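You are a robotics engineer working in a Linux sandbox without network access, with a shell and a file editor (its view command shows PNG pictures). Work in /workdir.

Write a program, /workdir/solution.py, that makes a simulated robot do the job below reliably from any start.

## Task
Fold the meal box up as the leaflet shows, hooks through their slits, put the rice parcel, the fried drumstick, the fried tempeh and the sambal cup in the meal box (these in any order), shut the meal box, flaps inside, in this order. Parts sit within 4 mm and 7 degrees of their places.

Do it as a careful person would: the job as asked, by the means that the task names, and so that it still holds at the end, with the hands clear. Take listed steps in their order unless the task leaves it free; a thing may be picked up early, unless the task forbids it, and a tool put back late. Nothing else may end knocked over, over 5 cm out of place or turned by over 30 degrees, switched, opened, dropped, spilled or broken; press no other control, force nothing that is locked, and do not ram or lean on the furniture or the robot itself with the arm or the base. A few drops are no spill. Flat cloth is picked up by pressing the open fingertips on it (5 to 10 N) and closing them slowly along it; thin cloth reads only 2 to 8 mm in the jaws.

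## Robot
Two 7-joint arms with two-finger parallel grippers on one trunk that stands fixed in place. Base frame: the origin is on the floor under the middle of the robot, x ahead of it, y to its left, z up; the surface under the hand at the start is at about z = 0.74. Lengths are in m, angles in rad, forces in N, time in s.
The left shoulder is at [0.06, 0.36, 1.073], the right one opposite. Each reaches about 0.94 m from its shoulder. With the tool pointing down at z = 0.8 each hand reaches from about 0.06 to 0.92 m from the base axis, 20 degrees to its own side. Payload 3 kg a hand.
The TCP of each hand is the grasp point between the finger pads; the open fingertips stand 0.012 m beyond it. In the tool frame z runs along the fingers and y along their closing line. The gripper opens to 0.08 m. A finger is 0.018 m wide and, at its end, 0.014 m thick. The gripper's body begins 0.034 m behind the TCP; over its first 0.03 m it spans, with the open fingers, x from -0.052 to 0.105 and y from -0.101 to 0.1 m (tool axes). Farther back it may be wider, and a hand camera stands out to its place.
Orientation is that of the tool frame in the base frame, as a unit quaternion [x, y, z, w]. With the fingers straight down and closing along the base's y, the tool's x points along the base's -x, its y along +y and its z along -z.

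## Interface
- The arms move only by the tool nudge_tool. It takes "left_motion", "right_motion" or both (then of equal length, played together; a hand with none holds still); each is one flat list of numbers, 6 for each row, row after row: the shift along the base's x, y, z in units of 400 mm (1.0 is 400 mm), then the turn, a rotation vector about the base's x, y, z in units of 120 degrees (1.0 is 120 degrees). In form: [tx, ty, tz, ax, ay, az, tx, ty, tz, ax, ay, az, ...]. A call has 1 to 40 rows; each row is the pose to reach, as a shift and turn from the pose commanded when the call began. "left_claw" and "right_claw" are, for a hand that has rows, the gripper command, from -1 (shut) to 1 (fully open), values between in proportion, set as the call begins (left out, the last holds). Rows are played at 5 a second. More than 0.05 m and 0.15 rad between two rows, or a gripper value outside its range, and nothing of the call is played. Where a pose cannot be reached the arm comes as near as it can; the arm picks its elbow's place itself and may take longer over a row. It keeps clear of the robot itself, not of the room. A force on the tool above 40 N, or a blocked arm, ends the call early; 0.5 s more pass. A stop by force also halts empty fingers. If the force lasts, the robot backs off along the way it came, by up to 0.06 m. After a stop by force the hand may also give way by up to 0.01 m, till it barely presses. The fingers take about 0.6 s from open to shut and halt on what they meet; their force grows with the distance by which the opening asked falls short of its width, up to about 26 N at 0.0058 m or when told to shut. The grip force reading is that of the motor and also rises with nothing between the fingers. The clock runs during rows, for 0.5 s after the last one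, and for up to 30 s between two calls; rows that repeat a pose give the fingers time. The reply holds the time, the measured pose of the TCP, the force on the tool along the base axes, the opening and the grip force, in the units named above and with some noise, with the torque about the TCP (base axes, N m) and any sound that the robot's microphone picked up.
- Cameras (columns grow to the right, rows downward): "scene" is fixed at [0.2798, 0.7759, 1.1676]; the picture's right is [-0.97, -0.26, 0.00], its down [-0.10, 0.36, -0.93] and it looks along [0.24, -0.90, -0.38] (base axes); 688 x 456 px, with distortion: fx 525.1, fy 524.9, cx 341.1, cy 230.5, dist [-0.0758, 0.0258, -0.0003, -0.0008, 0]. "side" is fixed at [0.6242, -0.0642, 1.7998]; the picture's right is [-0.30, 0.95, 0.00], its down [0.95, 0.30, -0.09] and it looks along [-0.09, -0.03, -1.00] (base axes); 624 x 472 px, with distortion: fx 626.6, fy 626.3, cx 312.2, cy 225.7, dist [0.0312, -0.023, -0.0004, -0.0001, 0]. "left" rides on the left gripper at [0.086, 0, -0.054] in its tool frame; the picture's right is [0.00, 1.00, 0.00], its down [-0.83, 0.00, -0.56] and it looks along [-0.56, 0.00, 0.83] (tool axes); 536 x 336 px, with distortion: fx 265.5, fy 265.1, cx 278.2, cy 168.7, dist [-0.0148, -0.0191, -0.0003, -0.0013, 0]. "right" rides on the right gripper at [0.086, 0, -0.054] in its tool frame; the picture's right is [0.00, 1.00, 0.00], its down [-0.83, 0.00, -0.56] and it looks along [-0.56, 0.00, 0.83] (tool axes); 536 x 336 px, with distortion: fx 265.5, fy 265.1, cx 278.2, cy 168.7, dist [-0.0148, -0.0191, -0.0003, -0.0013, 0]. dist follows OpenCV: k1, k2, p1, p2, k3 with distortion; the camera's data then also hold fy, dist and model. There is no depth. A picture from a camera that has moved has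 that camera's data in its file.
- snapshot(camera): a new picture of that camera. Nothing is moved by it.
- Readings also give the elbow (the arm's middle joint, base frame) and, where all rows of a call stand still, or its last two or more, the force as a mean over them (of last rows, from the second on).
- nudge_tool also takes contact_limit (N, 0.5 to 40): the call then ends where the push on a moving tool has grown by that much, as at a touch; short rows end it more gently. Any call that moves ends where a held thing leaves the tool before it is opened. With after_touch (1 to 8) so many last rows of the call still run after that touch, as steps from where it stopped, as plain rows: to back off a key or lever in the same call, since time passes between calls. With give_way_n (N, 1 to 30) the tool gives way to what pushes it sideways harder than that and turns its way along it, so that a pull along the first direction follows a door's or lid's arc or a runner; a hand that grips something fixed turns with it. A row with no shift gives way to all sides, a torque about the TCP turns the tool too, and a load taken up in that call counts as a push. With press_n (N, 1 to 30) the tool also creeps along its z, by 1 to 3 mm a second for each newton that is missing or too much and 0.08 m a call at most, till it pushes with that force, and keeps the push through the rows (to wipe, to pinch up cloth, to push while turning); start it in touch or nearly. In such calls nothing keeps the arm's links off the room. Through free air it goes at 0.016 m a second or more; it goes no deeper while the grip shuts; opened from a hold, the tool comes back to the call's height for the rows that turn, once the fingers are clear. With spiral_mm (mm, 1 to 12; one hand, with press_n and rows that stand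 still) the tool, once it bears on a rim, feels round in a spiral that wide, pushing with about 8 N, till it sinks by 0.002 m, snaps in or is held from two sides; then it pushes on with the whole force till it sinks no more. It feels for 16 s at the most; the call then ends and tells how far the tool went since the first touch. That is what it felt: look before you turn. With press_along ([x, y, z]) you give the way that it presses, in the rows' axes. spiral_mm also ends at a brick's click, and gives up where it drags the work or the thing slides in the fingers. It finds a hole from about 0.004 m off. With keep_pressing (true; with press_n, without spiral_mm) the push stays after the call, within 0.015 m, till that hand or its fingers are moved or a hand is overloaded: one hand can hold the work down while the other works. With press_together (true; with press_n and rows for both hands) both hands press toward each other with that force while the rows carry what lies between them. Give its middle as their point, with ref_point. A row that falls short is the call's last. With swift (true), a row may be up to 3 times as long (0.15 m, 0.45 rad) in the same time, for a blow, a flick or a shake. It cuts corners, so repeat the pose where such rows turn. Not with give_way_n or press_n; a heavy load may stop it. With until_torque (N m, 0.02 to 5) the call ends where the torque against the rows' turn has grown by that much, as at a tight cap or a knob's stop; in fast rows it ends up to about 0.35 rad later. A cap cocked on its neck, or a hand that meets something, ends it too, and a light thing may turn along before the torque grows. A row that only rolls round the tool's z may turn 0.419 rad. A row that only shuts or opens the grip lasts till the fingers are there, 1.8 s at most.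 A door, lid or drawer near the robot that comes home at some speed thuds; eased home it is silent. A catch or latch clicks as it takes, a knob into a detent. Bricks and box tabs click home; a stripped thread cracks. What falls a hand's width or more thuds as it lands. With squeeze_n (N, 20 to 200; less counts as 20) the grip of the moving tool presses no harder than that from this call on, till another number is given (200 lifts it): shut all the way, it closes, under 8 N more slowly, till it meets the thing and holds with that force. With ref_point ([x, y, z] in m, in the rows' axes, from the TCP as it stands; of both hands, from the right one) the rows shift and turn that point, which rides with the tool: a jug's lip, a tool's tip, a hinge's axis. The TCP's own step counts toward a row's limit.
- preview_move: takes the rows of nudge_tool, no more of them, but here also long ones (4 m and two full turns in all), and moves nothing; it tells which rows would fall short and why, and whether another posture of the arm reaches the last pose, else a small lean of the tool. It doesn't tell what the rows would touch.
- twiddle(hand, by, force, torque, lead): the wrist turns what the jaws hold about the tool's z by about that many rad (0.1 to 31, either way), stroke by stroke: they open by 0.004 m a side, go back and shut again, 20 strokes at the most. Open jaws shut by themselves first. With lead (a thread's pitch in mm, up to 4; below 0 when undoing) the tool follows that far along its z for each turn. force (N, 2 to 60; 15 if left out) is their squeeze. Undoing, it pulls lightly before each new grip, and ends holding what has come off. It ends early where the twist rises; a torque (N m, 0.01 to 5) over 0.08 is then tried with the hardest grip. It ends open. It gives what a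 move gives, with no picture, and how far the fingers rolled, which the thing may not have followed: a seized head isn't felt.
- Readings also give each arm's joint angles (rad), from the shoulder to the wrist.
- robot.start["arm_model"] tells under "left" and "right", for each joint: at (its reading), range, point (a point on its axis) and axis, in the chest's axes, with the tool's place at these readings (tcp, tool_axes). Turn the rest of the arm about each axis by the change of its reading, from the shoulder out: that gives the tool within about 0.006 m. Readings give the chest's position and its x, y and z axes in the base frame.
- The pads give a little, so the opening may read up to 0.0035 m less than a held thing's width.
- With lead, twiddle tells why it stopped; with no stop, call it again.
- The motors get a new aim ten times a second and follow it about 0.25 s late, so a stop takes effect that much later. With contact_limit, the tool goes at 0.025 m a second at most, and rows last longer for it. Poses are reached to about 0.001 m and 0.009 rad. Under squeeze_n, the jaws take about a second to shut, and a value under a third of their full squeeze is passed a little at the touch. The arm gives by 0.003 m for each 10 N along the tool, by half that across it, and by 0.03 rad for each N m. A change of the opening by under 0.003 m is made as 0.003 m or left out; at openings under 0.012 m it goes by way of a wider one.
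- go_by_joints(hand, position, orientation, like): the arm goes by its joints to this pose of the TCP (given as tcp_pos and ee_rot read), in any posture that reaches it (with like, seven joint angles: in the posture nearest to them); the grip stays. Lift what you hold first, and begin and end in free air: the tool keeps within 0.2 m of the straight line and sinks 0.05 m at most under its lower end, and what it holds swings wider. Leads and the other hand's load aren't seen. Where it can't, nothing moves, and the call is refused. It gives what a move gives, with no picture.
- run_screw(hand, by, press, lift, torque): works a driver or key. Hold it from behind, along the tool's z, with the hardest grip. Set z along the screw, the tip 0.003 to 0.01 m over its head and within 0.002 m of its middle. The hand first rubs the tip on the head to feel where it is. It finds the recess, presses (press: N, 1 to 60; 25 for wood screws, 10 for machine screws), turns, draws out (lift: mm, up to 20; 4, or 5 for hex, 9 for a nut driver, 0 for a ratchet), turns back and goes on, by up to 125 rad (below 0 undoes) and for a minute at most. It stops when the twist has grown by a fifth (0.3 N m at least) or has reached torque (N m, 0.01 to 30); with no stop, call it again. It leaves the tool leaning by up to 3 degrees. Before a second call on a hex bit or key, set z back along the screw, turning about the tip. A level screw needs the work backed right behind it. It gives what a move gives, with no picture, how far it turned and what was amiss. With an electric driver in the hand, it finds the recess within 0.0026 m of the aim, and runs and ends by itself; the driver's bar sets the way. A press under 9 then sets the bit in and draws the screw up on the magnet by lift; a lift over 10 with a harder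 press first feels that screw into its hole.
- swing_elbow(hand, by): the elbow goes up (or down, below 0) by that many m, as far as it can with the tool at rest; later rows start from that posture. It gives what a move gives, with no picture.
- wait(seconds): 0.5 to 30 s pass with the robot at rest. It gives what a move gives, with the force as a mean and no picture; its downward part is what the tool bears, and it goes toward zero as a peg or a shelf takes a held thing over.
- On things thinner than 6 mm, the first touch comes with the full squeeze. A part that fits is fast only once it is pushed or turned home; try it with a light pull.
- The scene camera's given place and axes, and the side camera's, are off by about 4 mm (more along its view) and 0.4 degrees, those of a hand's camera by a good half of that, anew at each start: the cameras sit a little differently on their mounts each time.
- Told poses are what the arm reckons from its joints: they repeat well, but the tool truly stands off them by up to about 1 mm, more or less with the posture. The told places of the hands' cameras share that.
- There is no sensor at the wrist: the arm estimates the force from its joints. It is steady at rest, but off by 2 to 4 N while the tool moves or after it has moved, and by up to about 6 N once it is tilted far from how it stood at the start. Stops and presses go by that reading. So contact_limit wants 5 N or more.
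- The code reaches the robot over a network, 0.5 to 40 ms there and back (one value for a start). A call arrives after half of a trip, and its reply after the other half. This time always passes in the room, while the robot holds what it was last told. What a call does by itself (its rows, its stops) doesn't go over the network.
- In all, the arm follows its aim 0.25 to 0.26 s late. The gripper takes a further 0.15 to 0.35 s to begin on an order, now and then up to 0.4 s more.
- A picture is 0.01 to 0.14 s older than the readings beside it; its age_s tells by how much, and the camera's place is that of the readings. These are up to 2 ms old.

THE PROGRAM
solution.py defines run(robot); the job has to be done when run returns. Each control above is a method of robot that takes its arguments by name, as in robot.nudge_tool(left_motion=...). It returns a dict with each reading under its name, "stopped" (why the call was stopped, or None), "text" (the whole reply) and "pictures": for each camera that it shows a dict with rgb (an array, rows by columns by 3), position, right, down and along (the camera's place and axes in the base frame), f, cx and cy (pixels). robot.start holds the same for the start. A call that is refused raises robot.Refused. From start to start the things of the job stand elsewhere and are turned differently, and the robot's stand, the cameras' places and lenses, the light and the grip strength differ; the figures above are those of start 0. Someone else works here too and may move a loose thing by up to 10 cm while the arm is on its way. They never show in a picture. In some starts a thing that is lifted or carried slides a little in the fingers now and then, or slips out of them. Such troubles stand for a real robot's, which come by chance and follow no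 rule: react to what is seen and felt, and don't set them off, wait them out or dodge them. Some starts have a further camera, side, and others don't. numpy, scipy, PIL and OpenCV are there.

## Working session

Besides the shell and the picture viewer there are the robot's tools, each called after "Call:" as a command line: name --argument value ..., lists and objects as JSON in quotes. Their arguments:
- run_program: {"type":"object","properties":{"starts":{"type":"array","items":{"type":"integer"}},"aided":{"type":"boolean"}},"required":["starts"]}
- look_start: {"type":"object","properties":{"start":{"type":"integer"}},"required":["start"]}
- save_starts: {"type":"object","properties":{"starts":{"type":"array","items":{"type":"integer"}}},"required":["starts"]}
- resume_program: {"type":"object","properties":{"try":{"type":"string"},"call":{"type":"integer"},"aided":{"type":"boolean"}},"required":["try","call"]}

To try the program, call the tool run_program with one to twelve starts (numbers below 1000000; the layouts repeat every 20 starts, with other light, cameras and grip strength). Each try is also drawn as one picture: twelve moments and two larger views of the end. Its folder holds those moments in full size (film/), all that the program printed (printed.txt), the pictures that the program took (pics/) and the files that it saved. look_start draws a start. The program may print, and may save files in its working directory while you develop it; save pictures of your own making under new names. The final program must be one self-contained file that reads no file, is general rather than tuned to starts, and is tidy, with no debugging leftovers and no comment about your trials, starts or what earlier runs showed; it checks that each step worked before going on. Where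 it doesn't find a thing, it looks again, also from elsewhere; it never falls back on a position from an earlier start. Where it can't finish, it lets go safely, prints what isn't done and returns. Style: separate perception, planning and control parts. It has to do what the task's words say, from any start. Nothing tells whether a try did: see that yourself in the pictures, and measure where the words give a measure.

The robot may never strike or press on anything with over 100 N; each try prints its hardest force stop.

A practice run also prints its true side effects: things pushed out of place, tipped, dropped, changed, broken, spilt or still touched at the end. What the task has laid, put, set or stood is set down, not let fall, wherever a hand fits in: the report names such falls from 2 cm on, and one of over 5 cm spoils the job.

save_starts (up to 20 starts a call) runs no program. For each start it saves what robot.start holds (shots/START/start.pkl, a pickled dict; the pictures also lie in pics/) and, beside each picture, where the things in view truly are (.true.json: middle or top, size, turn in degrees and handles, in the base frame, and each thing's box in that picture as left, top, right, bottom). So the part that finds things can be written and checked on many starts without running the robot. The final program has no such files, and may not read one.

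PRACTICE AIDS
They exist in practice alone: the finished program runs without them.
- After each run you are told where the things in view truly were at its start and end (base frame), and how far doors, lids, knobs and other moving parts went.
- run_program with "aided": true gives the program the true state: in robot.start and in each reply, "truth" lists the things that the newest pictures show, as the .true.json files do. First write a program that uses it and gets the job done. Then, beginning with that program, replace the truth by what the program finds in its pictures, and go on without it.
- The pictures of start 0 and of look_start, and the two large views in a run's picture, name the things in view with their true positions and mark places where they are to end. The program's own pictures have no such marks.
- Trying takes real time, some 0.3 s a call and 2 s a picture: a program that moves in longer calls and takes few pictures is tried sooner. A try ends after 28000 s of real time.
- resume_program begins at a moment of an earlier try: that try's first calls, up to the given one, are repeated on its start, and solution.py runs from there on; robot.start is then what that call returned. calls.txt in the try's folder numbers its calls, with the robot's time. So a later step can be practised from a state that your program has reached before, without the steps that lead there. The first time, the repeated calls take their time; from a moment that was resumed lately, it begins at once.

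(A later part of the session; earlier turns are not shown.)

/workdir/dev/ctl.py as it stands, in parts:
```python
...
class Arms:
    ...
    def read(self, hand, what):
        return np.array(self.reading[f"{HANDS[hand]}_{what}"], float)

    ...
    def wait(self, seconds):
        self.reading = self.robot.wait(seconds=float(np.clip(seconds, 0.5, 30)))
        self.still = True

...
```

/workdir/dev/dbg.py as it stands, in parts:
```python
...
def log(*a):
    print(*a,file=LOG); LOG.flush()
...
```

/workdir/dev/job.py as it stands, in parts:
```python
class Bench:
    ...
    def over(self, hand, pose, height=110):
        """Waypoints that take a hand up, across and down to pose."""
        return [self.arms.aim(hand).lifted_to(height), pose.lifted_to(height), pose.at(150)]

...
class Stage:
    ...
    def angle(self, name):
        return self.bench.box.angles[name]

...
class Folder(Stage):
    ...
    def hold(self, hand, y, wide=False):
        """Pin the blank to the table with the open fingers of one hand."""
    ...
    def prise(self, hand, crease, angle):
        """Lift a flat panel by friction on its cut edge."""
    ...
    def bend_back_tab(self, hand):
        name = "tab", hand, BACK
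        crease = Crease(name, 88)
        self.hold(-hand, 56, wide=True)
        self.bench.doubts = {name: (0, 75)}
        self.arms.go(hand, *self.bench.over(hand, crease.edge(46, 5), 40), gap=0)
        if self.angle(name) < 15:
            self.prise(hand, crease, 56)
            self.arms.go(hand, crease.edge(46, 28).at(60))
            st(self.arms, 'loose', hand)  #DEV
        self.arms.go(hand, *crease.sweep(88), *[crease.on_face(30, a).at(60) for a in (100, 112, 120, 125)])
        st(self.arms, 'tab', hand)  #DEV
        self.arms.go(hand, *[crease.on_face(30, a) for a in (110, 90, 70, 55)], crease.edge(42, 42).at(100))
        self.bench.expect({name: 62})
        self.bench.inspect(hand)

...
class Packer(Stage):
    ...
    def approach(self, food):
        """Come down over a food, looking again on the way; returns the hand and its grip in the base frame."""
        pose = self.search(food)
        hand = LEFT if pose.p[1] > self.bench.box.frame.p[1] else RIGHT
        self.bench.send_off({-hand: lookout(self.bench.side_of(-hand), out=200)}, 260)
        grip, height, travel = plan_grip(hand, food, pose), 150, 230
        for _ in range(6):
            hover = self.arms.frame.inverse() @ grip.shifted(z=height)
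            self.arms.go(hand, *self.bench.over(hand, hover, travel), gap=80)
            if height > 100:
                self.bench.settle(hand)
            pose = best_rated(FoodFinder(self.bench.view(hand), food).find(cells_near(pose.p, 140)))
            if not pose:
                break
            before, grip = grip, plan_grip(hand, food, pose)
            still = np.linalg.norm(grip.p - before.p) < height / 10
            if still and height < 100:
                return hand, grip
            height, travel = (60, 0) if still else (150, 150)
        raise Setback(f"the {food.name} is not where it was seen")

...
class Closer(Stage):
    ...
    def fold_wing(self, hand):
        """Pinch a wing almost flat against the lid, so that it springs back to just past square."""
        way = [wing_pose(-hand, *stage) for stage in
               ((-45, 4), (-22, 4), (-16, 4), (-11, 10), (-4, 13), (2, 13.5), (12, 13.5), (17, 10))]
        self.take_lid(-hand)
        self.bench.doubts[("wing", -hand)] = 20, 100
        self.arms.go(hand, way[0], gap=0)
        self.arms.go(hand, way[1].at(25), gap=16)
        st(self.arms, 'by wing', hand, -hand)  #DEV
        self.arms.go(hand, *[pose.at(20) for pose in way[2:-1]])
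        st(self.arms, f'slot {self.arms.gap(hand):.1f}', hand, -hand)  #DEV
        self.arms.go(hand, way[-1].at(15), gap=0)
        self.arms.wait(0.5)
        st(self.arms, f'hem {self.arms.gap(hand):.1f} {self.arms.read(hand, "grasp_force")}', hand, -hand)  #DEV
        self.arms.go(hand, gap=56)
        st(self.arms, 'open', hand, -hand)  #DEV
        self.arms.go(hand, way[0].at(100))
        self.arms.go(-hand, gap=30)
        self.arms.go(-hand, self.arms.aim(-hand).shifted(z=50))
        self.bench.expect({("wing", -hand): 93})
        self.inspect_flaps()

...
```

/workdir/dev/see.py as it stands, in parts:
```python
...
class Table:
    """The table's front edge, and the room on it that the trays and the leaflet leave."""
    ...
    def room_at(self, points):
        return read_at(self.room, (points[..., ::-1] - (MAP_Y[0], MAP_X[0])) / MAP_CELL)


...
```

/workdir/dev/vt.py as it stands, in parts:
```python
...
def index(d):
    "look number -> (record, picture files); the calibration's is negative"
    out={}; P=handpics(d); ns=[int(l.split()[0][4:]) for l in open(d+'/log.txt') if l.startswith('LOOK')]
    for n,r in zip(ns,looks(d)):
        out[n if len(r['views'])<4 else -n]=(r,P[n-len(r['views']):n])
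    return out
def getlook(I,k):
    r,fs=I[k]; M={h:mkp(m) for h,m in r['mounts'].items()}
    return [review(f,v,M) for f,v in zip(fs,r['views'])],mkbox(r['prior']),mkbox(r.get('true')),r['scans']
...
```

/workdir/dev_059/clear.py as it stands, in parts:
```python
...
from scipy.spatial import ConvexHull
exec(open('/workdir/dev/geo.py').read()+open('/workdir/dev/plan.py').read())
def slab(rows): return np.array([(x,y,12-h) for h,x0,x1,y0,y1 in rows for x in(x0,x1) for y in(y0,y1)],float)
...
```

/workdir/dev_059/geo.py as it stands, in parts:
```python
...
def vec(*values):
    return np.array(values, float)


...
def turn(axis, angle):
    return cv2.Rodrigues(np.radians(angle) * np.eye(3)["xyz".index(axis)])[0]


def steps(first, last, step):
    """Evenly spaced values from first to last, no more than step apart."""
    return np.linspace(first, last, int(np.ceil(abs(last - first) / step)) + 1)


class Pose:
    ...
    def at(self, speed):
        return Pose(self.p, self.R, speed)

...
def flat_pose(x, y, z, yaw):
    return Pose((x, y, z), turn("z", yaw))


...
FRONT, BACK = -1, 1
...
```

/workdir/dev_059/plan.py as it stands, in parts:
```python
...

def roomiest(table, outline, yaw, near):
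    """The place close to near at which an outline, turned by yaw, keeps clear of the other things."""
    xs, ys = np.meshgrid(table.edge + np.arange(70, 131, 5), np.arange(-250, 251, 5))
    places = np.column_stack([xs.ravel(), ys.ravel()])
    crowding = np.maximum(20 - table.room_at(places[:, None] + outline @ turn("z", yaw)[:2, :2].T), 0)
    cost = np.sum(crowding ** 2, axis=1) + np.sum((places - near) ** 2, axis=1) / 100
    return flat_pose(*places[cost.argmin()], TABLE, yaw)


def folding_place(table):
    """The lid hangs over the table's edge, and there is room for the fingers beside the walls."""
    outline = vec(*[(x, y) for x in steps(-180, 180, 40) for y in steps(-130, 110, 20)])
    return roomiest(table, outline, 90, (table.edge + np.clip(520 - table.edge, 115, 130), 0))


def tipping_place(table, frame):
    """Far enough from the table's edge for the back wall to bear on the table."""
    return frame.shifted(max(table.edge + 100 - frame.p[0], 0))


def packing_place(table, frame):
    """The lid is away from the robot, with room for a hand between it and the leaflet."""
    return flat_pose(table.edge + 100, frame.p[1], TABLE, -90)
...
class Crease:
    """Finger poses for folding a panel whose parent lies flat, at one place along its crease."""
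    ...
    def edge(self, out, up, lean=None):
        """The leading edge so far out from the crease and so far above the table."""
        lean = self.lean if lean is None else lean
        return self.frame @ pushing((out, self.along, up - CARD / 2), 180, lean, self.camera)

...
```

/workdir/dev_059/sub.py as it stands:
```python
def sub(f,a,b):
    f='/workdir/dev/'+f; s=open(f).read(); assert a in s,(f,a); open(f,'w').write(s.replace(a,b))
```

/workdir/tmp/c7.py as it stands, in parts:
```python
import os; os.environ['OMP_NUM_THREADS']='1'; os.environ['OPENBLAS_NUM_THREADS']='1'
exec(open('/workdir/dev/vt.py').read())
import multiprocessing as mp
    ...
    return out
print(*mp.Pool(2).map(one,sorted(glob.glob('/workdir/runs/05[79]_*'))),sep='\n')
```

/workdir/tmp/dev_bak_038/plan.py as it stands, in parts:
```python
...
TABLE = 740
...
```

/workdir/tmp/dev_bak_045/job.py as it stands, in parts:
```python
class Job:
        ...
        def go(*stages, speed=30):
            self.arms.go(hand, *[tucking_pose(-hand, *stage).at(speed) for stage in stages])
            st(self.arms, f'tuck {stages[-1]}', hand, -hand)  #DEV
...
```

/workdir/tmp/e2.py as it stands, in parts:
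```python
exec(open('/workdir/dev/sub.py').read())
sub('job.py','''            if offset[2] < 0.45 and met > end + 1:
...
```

View /workdir/tmp/a.png

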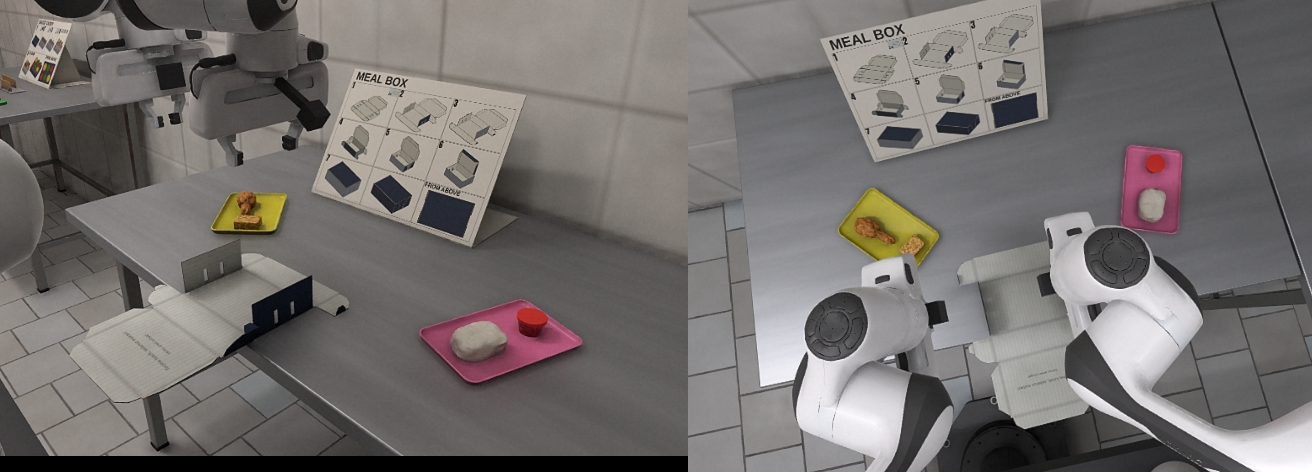

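```bash
cd /workdir && cat > tmp/e3.py <<'E'
exec(open('/workdir/dev/sub.py').read())
s=open('/workdir/dev/plan.py').read(); a=s.index('def roomiest'); b=s.index('def tipping_place')
s=s[:a]+'''def folding_place(table):
    """The lid hangs over the table's edge but the hooks do not, and the fingers have room round the blank."""
    xs, ys = np.meshgrid(table.edge + np.arange(95, 131, 5), np.arange(-250, 251, 5))
    places = np.column_stack([xs.ravel(), ys.ravel()])
    needed = vec(*[(ahead, share * np.interp(ahead, (15, 92, 140), (170, 165, 135)))
                   for ahead in steps(-100, 140, 16) for share in steps(-1, 1, 0.25)])
    crowding = np.maximum(25 - table.room_at(places[:, None] + needed), 0)
    handiest = table.edge + np.clip(520 - table.edge, 115, 130), 0
    cost = np.sum(crowding ** 2, axis=1) + np.sum((places - handiest) ** 2, axis=1) / 100
    return flat_pose(*places[cost.argmin()], TABLE, 90)


'''+s[b:]
open('/workdir/dev/plan.py','w').write(s)
E
python3 tmp/e3.py; grep -n roomiest dev/*.py; cat > tmp/p1.py <<'E'
exec(open('/workdir/dev/vt.py').read())
out={}
needed = vec(*[(ahead, share * np.interp(ahead, (15, 92, 140), (170, 165, 135))) for ahead in steps(-100, 140, 8) for share in steps(-1, 1, 0.1)])
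for d in sorted(glob.glob('/workdir/runs/05[79]_*')+glob.glob('/workdir/runs/06*')):
    I=index(d); V,B,T,S=getlook(I,2); t=Table(V); p=folding_place(t); old=[l for l in open(d+'/log.txt') if l.startswith('goal')][0].replace('[',' ').split()[2:4]
    out.setdefault(int(d[-3:])%20,[]).append(f"{old[0]}{old[1]}>e+{p.p[0]-t.edge:.0f},{p.p[1]:.0f} r{t.room_at((p.p[:2]+needed)[None]).min():.0f}")
for k in sorted(out): print(k,' | '.join(out[k]))
E
python3 tmp/p1.py; awk '/^== 17/{p=1} /^== 18/{p=0} p' runs/060_start171/log.txt | cut -c1-200; grep -n "stopped" runs/060_start171/log.txt | cut -c1-150; cat dev/kin.py | tail -14
```

```text
dev/plan.py:130:            path.append(roomiest(table, RIM[::6, 1:3], frame.yaw + by, (0.8 * path[-1].p + 0.2 * goal.p)[:2]))
0 474.0.>e+130,0 r46 | 472.0.>e+130,0 r46
1 469.-5.>e+130,0 r33 | 470.-5.>e+130,0 r35
2 557.0.>e+115,0 r53
3 472.0.>e+130,0 r46 | 468.0.>e+130,0 r46
4 472.0.>e+130,0 r28 | 474.0.>e+130,0 r32
5 553.0.>e+115,0 r61 | 555.0.>e+115,0 r61
6 464.-110.>e+125,-105 r23
7 474.0.>e+130,0 r46 | 472.0.>e+130,0 r46
8 559.0.>e+115,0 r61 | 555.0.>e+115,0 r61
9 468.0.>e+130,0 r46 | 472.0.>e+130,0 r46
10 557.-80.>e+110,-70 r23 | 559.-75.>e+105,-70 r24
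11 472.-130.>e+130,-125 r25 | 474.-130.>e+115,-125 r24
12 553.55.>e+115,50 r26 | 558.50.>e+115,50 r26
13 518.-120.>e+130,-115 r25 | 520.-120.>e+130,-115 r25
14 505.-30.>e+120,-15 r25
15 510.-145.>e+95,-140 r22 | 508.-145.>e+95,-140 r21 | 510.-145.>e+95,-140 r21 | 506.-140.>e+95,-140 r22
16 520.-85.>e+125,-80 r23
17 557.0.>e+115,0 r61
18 519.0.>e+125,0 r51
19 520.-30.>e+125,-20 r25 | 519.-30.>e+120,-20 r26
== 17 put the fried drumstick in the box 672.7
LOOK75 682.1 lr [ 443.1 -135.5] -90.0 a0.64 err[ 0.5 -0.9] 0.0 
  food75 mstick err[2.2 3.8 0. ] 0 0.80t 0.52t
  food75 mstick err[-6.3 44.1  0. ] 20 0.28t
  food76 mstick err[ 0.9 -0.3  0. ] -1 0.90t 0.50t
  food77 mstick err[ 0.3 -1.3  0. ] -1 0.92t 0.48t
grasp 37.5 39.5 8.9
LOOK78 713.3 r [ 444.2 -134.9] -90.2 a0.67 err[-0.1  0.2] -0.2 
spot [-35. -21.  26.] 0 held err[ 0.4 -2.3  1.1] -1
down -0.2 gap 39.5 718.6 l[-0.1 -0.  -0.2] F[-0.  2. -0.] | [ 0. -0.  1.] 0 t0 
LOOK80 724.2 lr [ 442.2 -134.7] -90.2 a0.69 err[-0.3 -1.8] -0.2 
  food80 parcel err[-0.4  1.4 -1. ] 3 0.73
  food80 tempeh err[-0.5  0.5 -1. ] 1 0.87
  food80 mstick err[-1. -1. -1.] 0 0.91
  stock parcel [52. 15.] 176 err[-0.4  1.4 -1. ] 3 t0; tempeh [ 4. 28.] -179 err[-0.5  0.5 -1. ] 1 t0; mstick [-36.   2.] 0 err[-1. -1. -1.] 0 t0;
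shove 0 None
shove 90 [array([ 51.8, -36.3]), array([ 51.8, -30.3]), array([ 51.8, -25.3])]
shoved 733.0 l[ 0.5 -0.1 -0.2] F[-0. -0. -0.] | [0. 2. 1.] 0 t0 
   !! left hand out of reach, approached as far as the arm can: row 3 (row 3: the arm would meet the other arm; short by 0.004 m and 0.0 rad)
SHORT [(1, array([  0.,  10., 185.]), array([ 52. , -39.6, 197.3]), [1.002, 0.438, 0.01, 1.82, -0.005, 0.887, 1.014])]
SETBACK an arm fell short of its pose
   !! left hand out of reach, approached as far as the arm can: row 1 (row 1: the arm would meet the other arm; short by 0.012 m and 0.0 rad)
SHORT [(1, array([ 52.4, -39.4, 260. ]), array([ 52.7, -39.4, 198.5]), [1.002, 0.436, 0.01, 1.819, -0.005, 0.89, 1.014])]
   !! left hand out of reach, approached as far as the arm can: row 1 (row 1: the arm would meet the other arm; short by 0.012 m and 0.0 rad)
SHORT [(1, array([ 52.8, -39.3, 260. ]), array([ 52.7, -39.5, 198.4]), [1.002, 0.436, 0.01, 1.819, -0.005, 0.89, 1.014])]
LOOK82 749.8 lr [ 442.5 -135.6] -90.3 a0.55 err[ 0.6 -1.5] -0.3 LID=0/-0 TF=-2/-0
LOOK84 761.7 lr [ 443.8 -134.8] -90.0 a0.67 err[-0.2 -0.2] 0.0 LID=-1/-0 TF=3/-0 BRT=87/91 FRT=86/90 BLT=88/90 FLT=86/90
32:   !! stopped in row 5 (right hand): the force on the tool passed its limit at 40 N (the readings are from after the stop); the commanded pose is n
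33:SETBACK a move was stopped in row 5 (right hand): the force on the tool passed its limit at 40 N (the readings are from after the stop); the comman
34:   !! stopped in row 1 (right hand): the force on the tool passed its limit at 40 N (the readings are from after the stop); the commanded pose is n
        if np.abs(e).max()<1e-4: return q
        if fix is not None: J[:,fix]=0
        d=J.T@np.linalg.solve(J@J.T+1e-4*np.eye(6),e); q+=d*min(1,.3/np.abs(d).max())
    return None
def capsules(hand,q,s=1):
    p,R,J,P=fk(hand,np.array(q)); A=J[3:].T; z=R[:,2]; o=s*A[5]; f=(P[3]-P[5]); a5=A[4]*np.sign(A[4]@f); t=P[5]-p; top=p+z*(t@z)
    return [(P[3]-60*A[3],P[3]+60*A[3],60),(P[5]+a5*310,P[5]+a5*210,60),(P[5]+a5*200+80*o,P[5]+a5*60+80*o,25),(P[5]-10*o,P[5]+70*o,50),(top-60*z,top+80*z,40),
            (p-70*z-75*R[:,1],p-70*z+75*R[:,1],32),(p-60*z-35*R[:,0],p-60*z+90*R[:,0],20)]
def between(CA,CB):
    t=np.linspace(0,1,9)[:,None]; pts=lambda C:(np.vstack([a+(b-a)*t for a,b,r in C]),np.repeat([c[2] for c in C],9))
    (a,ra),(b,rb)=pts(CA),pts(CB); D=np.linalg.norm(a[:,None]-b,axis=2)-ra[:,None]-rb; i,j=np.unravel_index(D.argmin(),D.shape); return round(D.min()),int(i//9),int(j//9)
def joints(r):
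    import re,ast
    return [(float(l.split()[0]),[ast.literal_eval(x) for x in re.findall(r'\[.*?\]',l)]) for l in open(f'/workdir/runs/{r}/joints.txt')]
```

```bash
cd /workdir && for d in runs/060_start169 runs/060_start179 runs/060_start175 runs/057_start120 runs/057_start130 runs/057_start129; do echo -n "${d: -3} "; awk '/^== (8|12) /{p=1} /^== (9|13) /{p=0} p' $d/log.txt | grep -v "^LOOK\|^==" | sed 's/ [0-9u].*t[0-9]* / /' | grep -o "^[a-z]*\|B[LR][HT]=[0-9.]*" | tr '\n' ' '; echo; done; grep -n "def plan_slide" -A26 dev/plan.py
```

```text
169 caught BLH=150.1 prised BLH=93.2 BLT=61.1 loose BLT=27.6 tab BLT=125 caught BRH=120.8 prised BRH=112.2 BRT=53.6 loose BRH=92.5 BRT=22.9 tab BRH=85.9 BRT=123.3 
179 caught BLH=148.4 prised BLH=93.3 BLT=54.7 loose BLT=23.5 tab BLH=89.5 BLT=124.7 caught BRH=147.8 BRT=0.9 prised BRH=93.1 BRT=59.7 loose BRT=26.8 tab BRT=124.8 
175 caught BLH=147.4 BLT=1.5 prised BLH=92.7 BLT=58.9 loose BLT=26 tab BLH=91.2 BLT=122.8 
120 caught BLH=151.9 prised BLH=91.3 BLT=56.8 loose BLH=88.1 BLT=25.1 tab BLT=125 caught BRH=121.8 prised BRH=80.7 BRT=54.4 loose BRT=23.9 tab BRH=84.3 BRT=123.2 
130 caught BLH=116.8 prised BLH=104 BLT=52.7 loose BLH=87.8 BLT=22.4 tab BLT=121 caught BRH=145.3 prised BRH=88.4 BRT=59.8 loose BRT=26.9 tab BRH=83.7 BRT=124.1 
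129 caught BLH=140.5 prised BLH=88 BLT=55.6 loose BLT=24 tab BLH=86.6 BLT=124.8 caught BRH=148.8 prised BRH=88.5 BRT=59.9 loose BRT=26.8 tab BRT=124.5 
124:def plan_slide(table, box, goal):
125-    """A hand, where it is to press on the blank, and the places through which it can so take it toward goal."""
126-    frame = box.frame
127-    swing, path = wrap(goal.yaw - frame.yaw), [frame]
128-    if abs(swing) > 16:
129-        for by in steps(0, swing, 8)[:-1]:
130-            path.append(roomiest(table, RIM[::6, 1:3], frame.yaw + by, (0.8 * path[-1].p + 0.2 * goal.p)[:2]))
131-    path = (path + [goal])[:15]
132-
133-    def merit(choice):
134-        hand, press = choice
135-        strains = []
136-        for pose in (place @ press for place in path):
137-            x, camera_x = pose.p[0], pose.apply((107, 0, 0))[0]
138-            if strain(hand, pose) > 1 or x < table.edge + 60 or camera_x > max(table.edge + 350, x + 50):
139-                break
140-            strains.append(strain(hand, pose))
141-        return len(strains) - max(strains, default=0)
142-
143-    # Pressed on a side wall the blank follows a turn well; pressed on its floor, it does little more than shift.
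144-    choices = [(hand, Pose((102 * side, 0, TIP - 3), hand_axes(azimuth)))
145-               for hand in HANDS for side in HANDS for azimuth in (0, 180) if box.angles["side", side] < 8]
146-    best = max(choices or [(hand, holding_pose(hand, 56)) for hand in HANDS], key=merit)
147-    return *best, path[:int(np.ceil(merit(best)))]
148-
149-
150-class Crease:
```

```bash
cd /workdir && cat > tmp/e4.py <<'E'
exec(open('/workdir/dev/sub.py').read())
s=open('/workdir/dev/plan.py').read(); a=s.index('def folding_place'); b=s.index('def tipping_place')
s=s[:a]+'''def roomiest(table, outline, yaw, near, inset=70):
    """The place close to near at which an outline, turned by yaw, keeps clear of the other things."""
    xs, ys = np.meshgrid(table.edge + np.arange(inset, 131, 5), np.arange(-250, 251, 5))
    places = np.column_stack([xs.ravel(), ys.ravel()])
    crowding = np.maximum(20 - table.room_at(places[:, None] + outline @ turn("z", yaw)[:2, :2].T), 0)
    cost = np.sum(crowding ** 2, axis=1) + np.sum((places - near) ** 2, axis=1) / 100
    return flat_pose(*places[cost.argmin()], TABLE, yaw)


def folding_place(table):
    """The lid hangs over the table's edge but the hooks do not, and the fingers have room round the blank."""
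    outline = vec(*[(share * np.interp(y, (-145, -95, -15), (140, 170, 175)), y)
                    for share in steps(-1, 1, 0.25) for y in steps(-145, 100, 16)])
    return roomiest(table, outline, 90, (table.edge + np.clip(520 - table.edge, 115, 130), 0), inset=100)


'''+s[b:]
open('/workdir/dev/plan.py','w').write(s)
sub('job.py','out=200)','out=225)')
sub('job.py','''        self.arms.go(hand, way[-1].at(15), gap=0)
        self.arms.wait(0.5)
''','''        self.arms.go(hand, *3 * [way[-1].at(15)], gap=0)
''')
sub('job.py','''        name = "tab", hand, BACK
        crease = Crease(name, 88)
        self.hold(-hand, 56, wide=True)
        self.bench.doubts = {name: (0, 75)}
        self.arms.go(hand, *self.bench.over(hand, crease.edge(46, 5), 40), gap=0)
        if self.angle(name) < 15:
            self.prise(hand, crease, 56)
            self.arms.go(hand, crease.edge(46, 28).at(60))
''','''        """Loosen the tab by its hook, then raise it by its corner, so as not to bend the hook open."""
        name = "tab", hand, BACK
        by_hook, crease = Crease(name, 88), Crease(name, 103)
        self.hold(-hand, 56, wide=True)
        self.bench.doubts = {name: (0, 75)}
        self.arms.go(hand, *self.bench.over(hand, by_hook.edge(46, 5), 40), gap=0)
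        if self.angle(name) < 15:
            self.prise(hand, by_hook, 56)
            self.arms.go(hand, by_hook.edge(46, 28).at(60))
''')
E
python3 tmp/e4.py; python3 dev/mk.py; python3 tmp/p1.py | sed 's/[0-9]*\.-\?[0-9]*\.>//g' | tr '\n' ';'; echo; dev/K | grep -v "^    24 arms -[0-3]\.00 ([0-9, ]*) t[0-9]*$" | awk '/^L/{h=$0;next} {if(h)print h; h=""; print}' | cut -c1-200 | head -30
```

```text
0 e+130,0 r46 | e+130,0 r46;1 e+130,0 r33 | e+130,0 r35;2 e+115,0 r53;3 e+130,0 r46 | e+130,0 r46;4 e+130,0 r28 | e+130,0 r32;5 e+115,0 r61 | e+115,0 r61;6 e+130,-105 r23;7 e+130,0 r46 | e+130,0 r46;8 e+115,0 r61 | e+115,0 r61;9 e+130,0 r46 | e+130,0 r46;10 e+115,-70 r23 | e+100,-70 r24;11 e+130,-125 r25 | e+120,-125 r23;12 e+115,50 r26 | e+115,50 r26;13 e+130,-115 r25 | e+130,-115 r25;14 e+120,-15 r25;15 e+100,-145 r24 | e+100,-150 r27 | e+100,-150 r27 | e+100,-145 r23;16 e+120,-80 r23;17 e+115,0 r61;18 e+125,0 r51;19 e+130,-20 r24 | e+130,-20 r23;
L6 e340 at [ 470. -120.] slides 2 t681
    2 rlim -0.04 q4=2.95 t100
    6 rjump -0.35 q5 t186
    7 rlim -0.11 q4=3.03 t202
    8 rlim -0.04 q4=2.96 t217
    18 rlim -0.03 q4=2.94 t583
L11 e340 at [ 455. -135.] slides 2 t678
    1 relbow -15.05 [ -80. -132. 1261.] t69
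    2 arms -9.00 (16, 4, 5) t76; rlim -0.08 q4=3.00 t103
    6 rjump -0.24 q1 t190
    7 rjump -0.55 q3 t207; rlim -0.17 q4=3.09 t207
    8 rjump -0.02 q5 t222; rlim -0.09 q4=3.01 t223
    15 rjump -0.05 q5 t460
    18 rlim -0.03 q4=2.94 t580
L15 e440 at [ 540. -150.] slides 2 t663
    13 arms -2.00 (23, 4, 3) t337
L17 e440 at [555.   0.] slides 1 t644
    17 llim -0.13 q7=2.08 t503
```

```bash
cd /workdir && ls && ls dev && wc -l dev/*.py
```

```text
dev
dev_057
dev_059
pics
runs
shots
solution.py
start0
tmp
K
L
S
clear.py
ctl.py
dbg.py
fake.py
geo.py
job.py
kin.py
ksim.py
layouts.json
mk.py
old
plan.py
see.py
sub.py
util.py
vt.py
x1.py
x10.py
x11.py
x2.py
x3.py
x4.py
x5.py
x6.py
x7.py
x8.py
x9.py
    38 dev/clear.py
   126 dev/ctl.py
    87 dev/dbg.py
    30 dev/fake.py
   166 dev/geo.py
   736 dev/job.py
    28 dev/kin.py
    81 dev/ksim.py
    24 dev/mk.py
   320 dev/plan.py
   432 dev/see.py
     2 dev/sub.py
    23 dev/util.py
    37 dev/vt.py
    40 dev/x1.py
    15 dev/x10.py
     6 dev/x11.py
    11 dev/x2.py
    33 dev/x3.py
     7 dev/x4.py
     8 dev/x5.py
    20 dev/x6.py
    13 dev/x7.py
    31 dev/x8.py
    13 dev/x9.py
  2327 total
```

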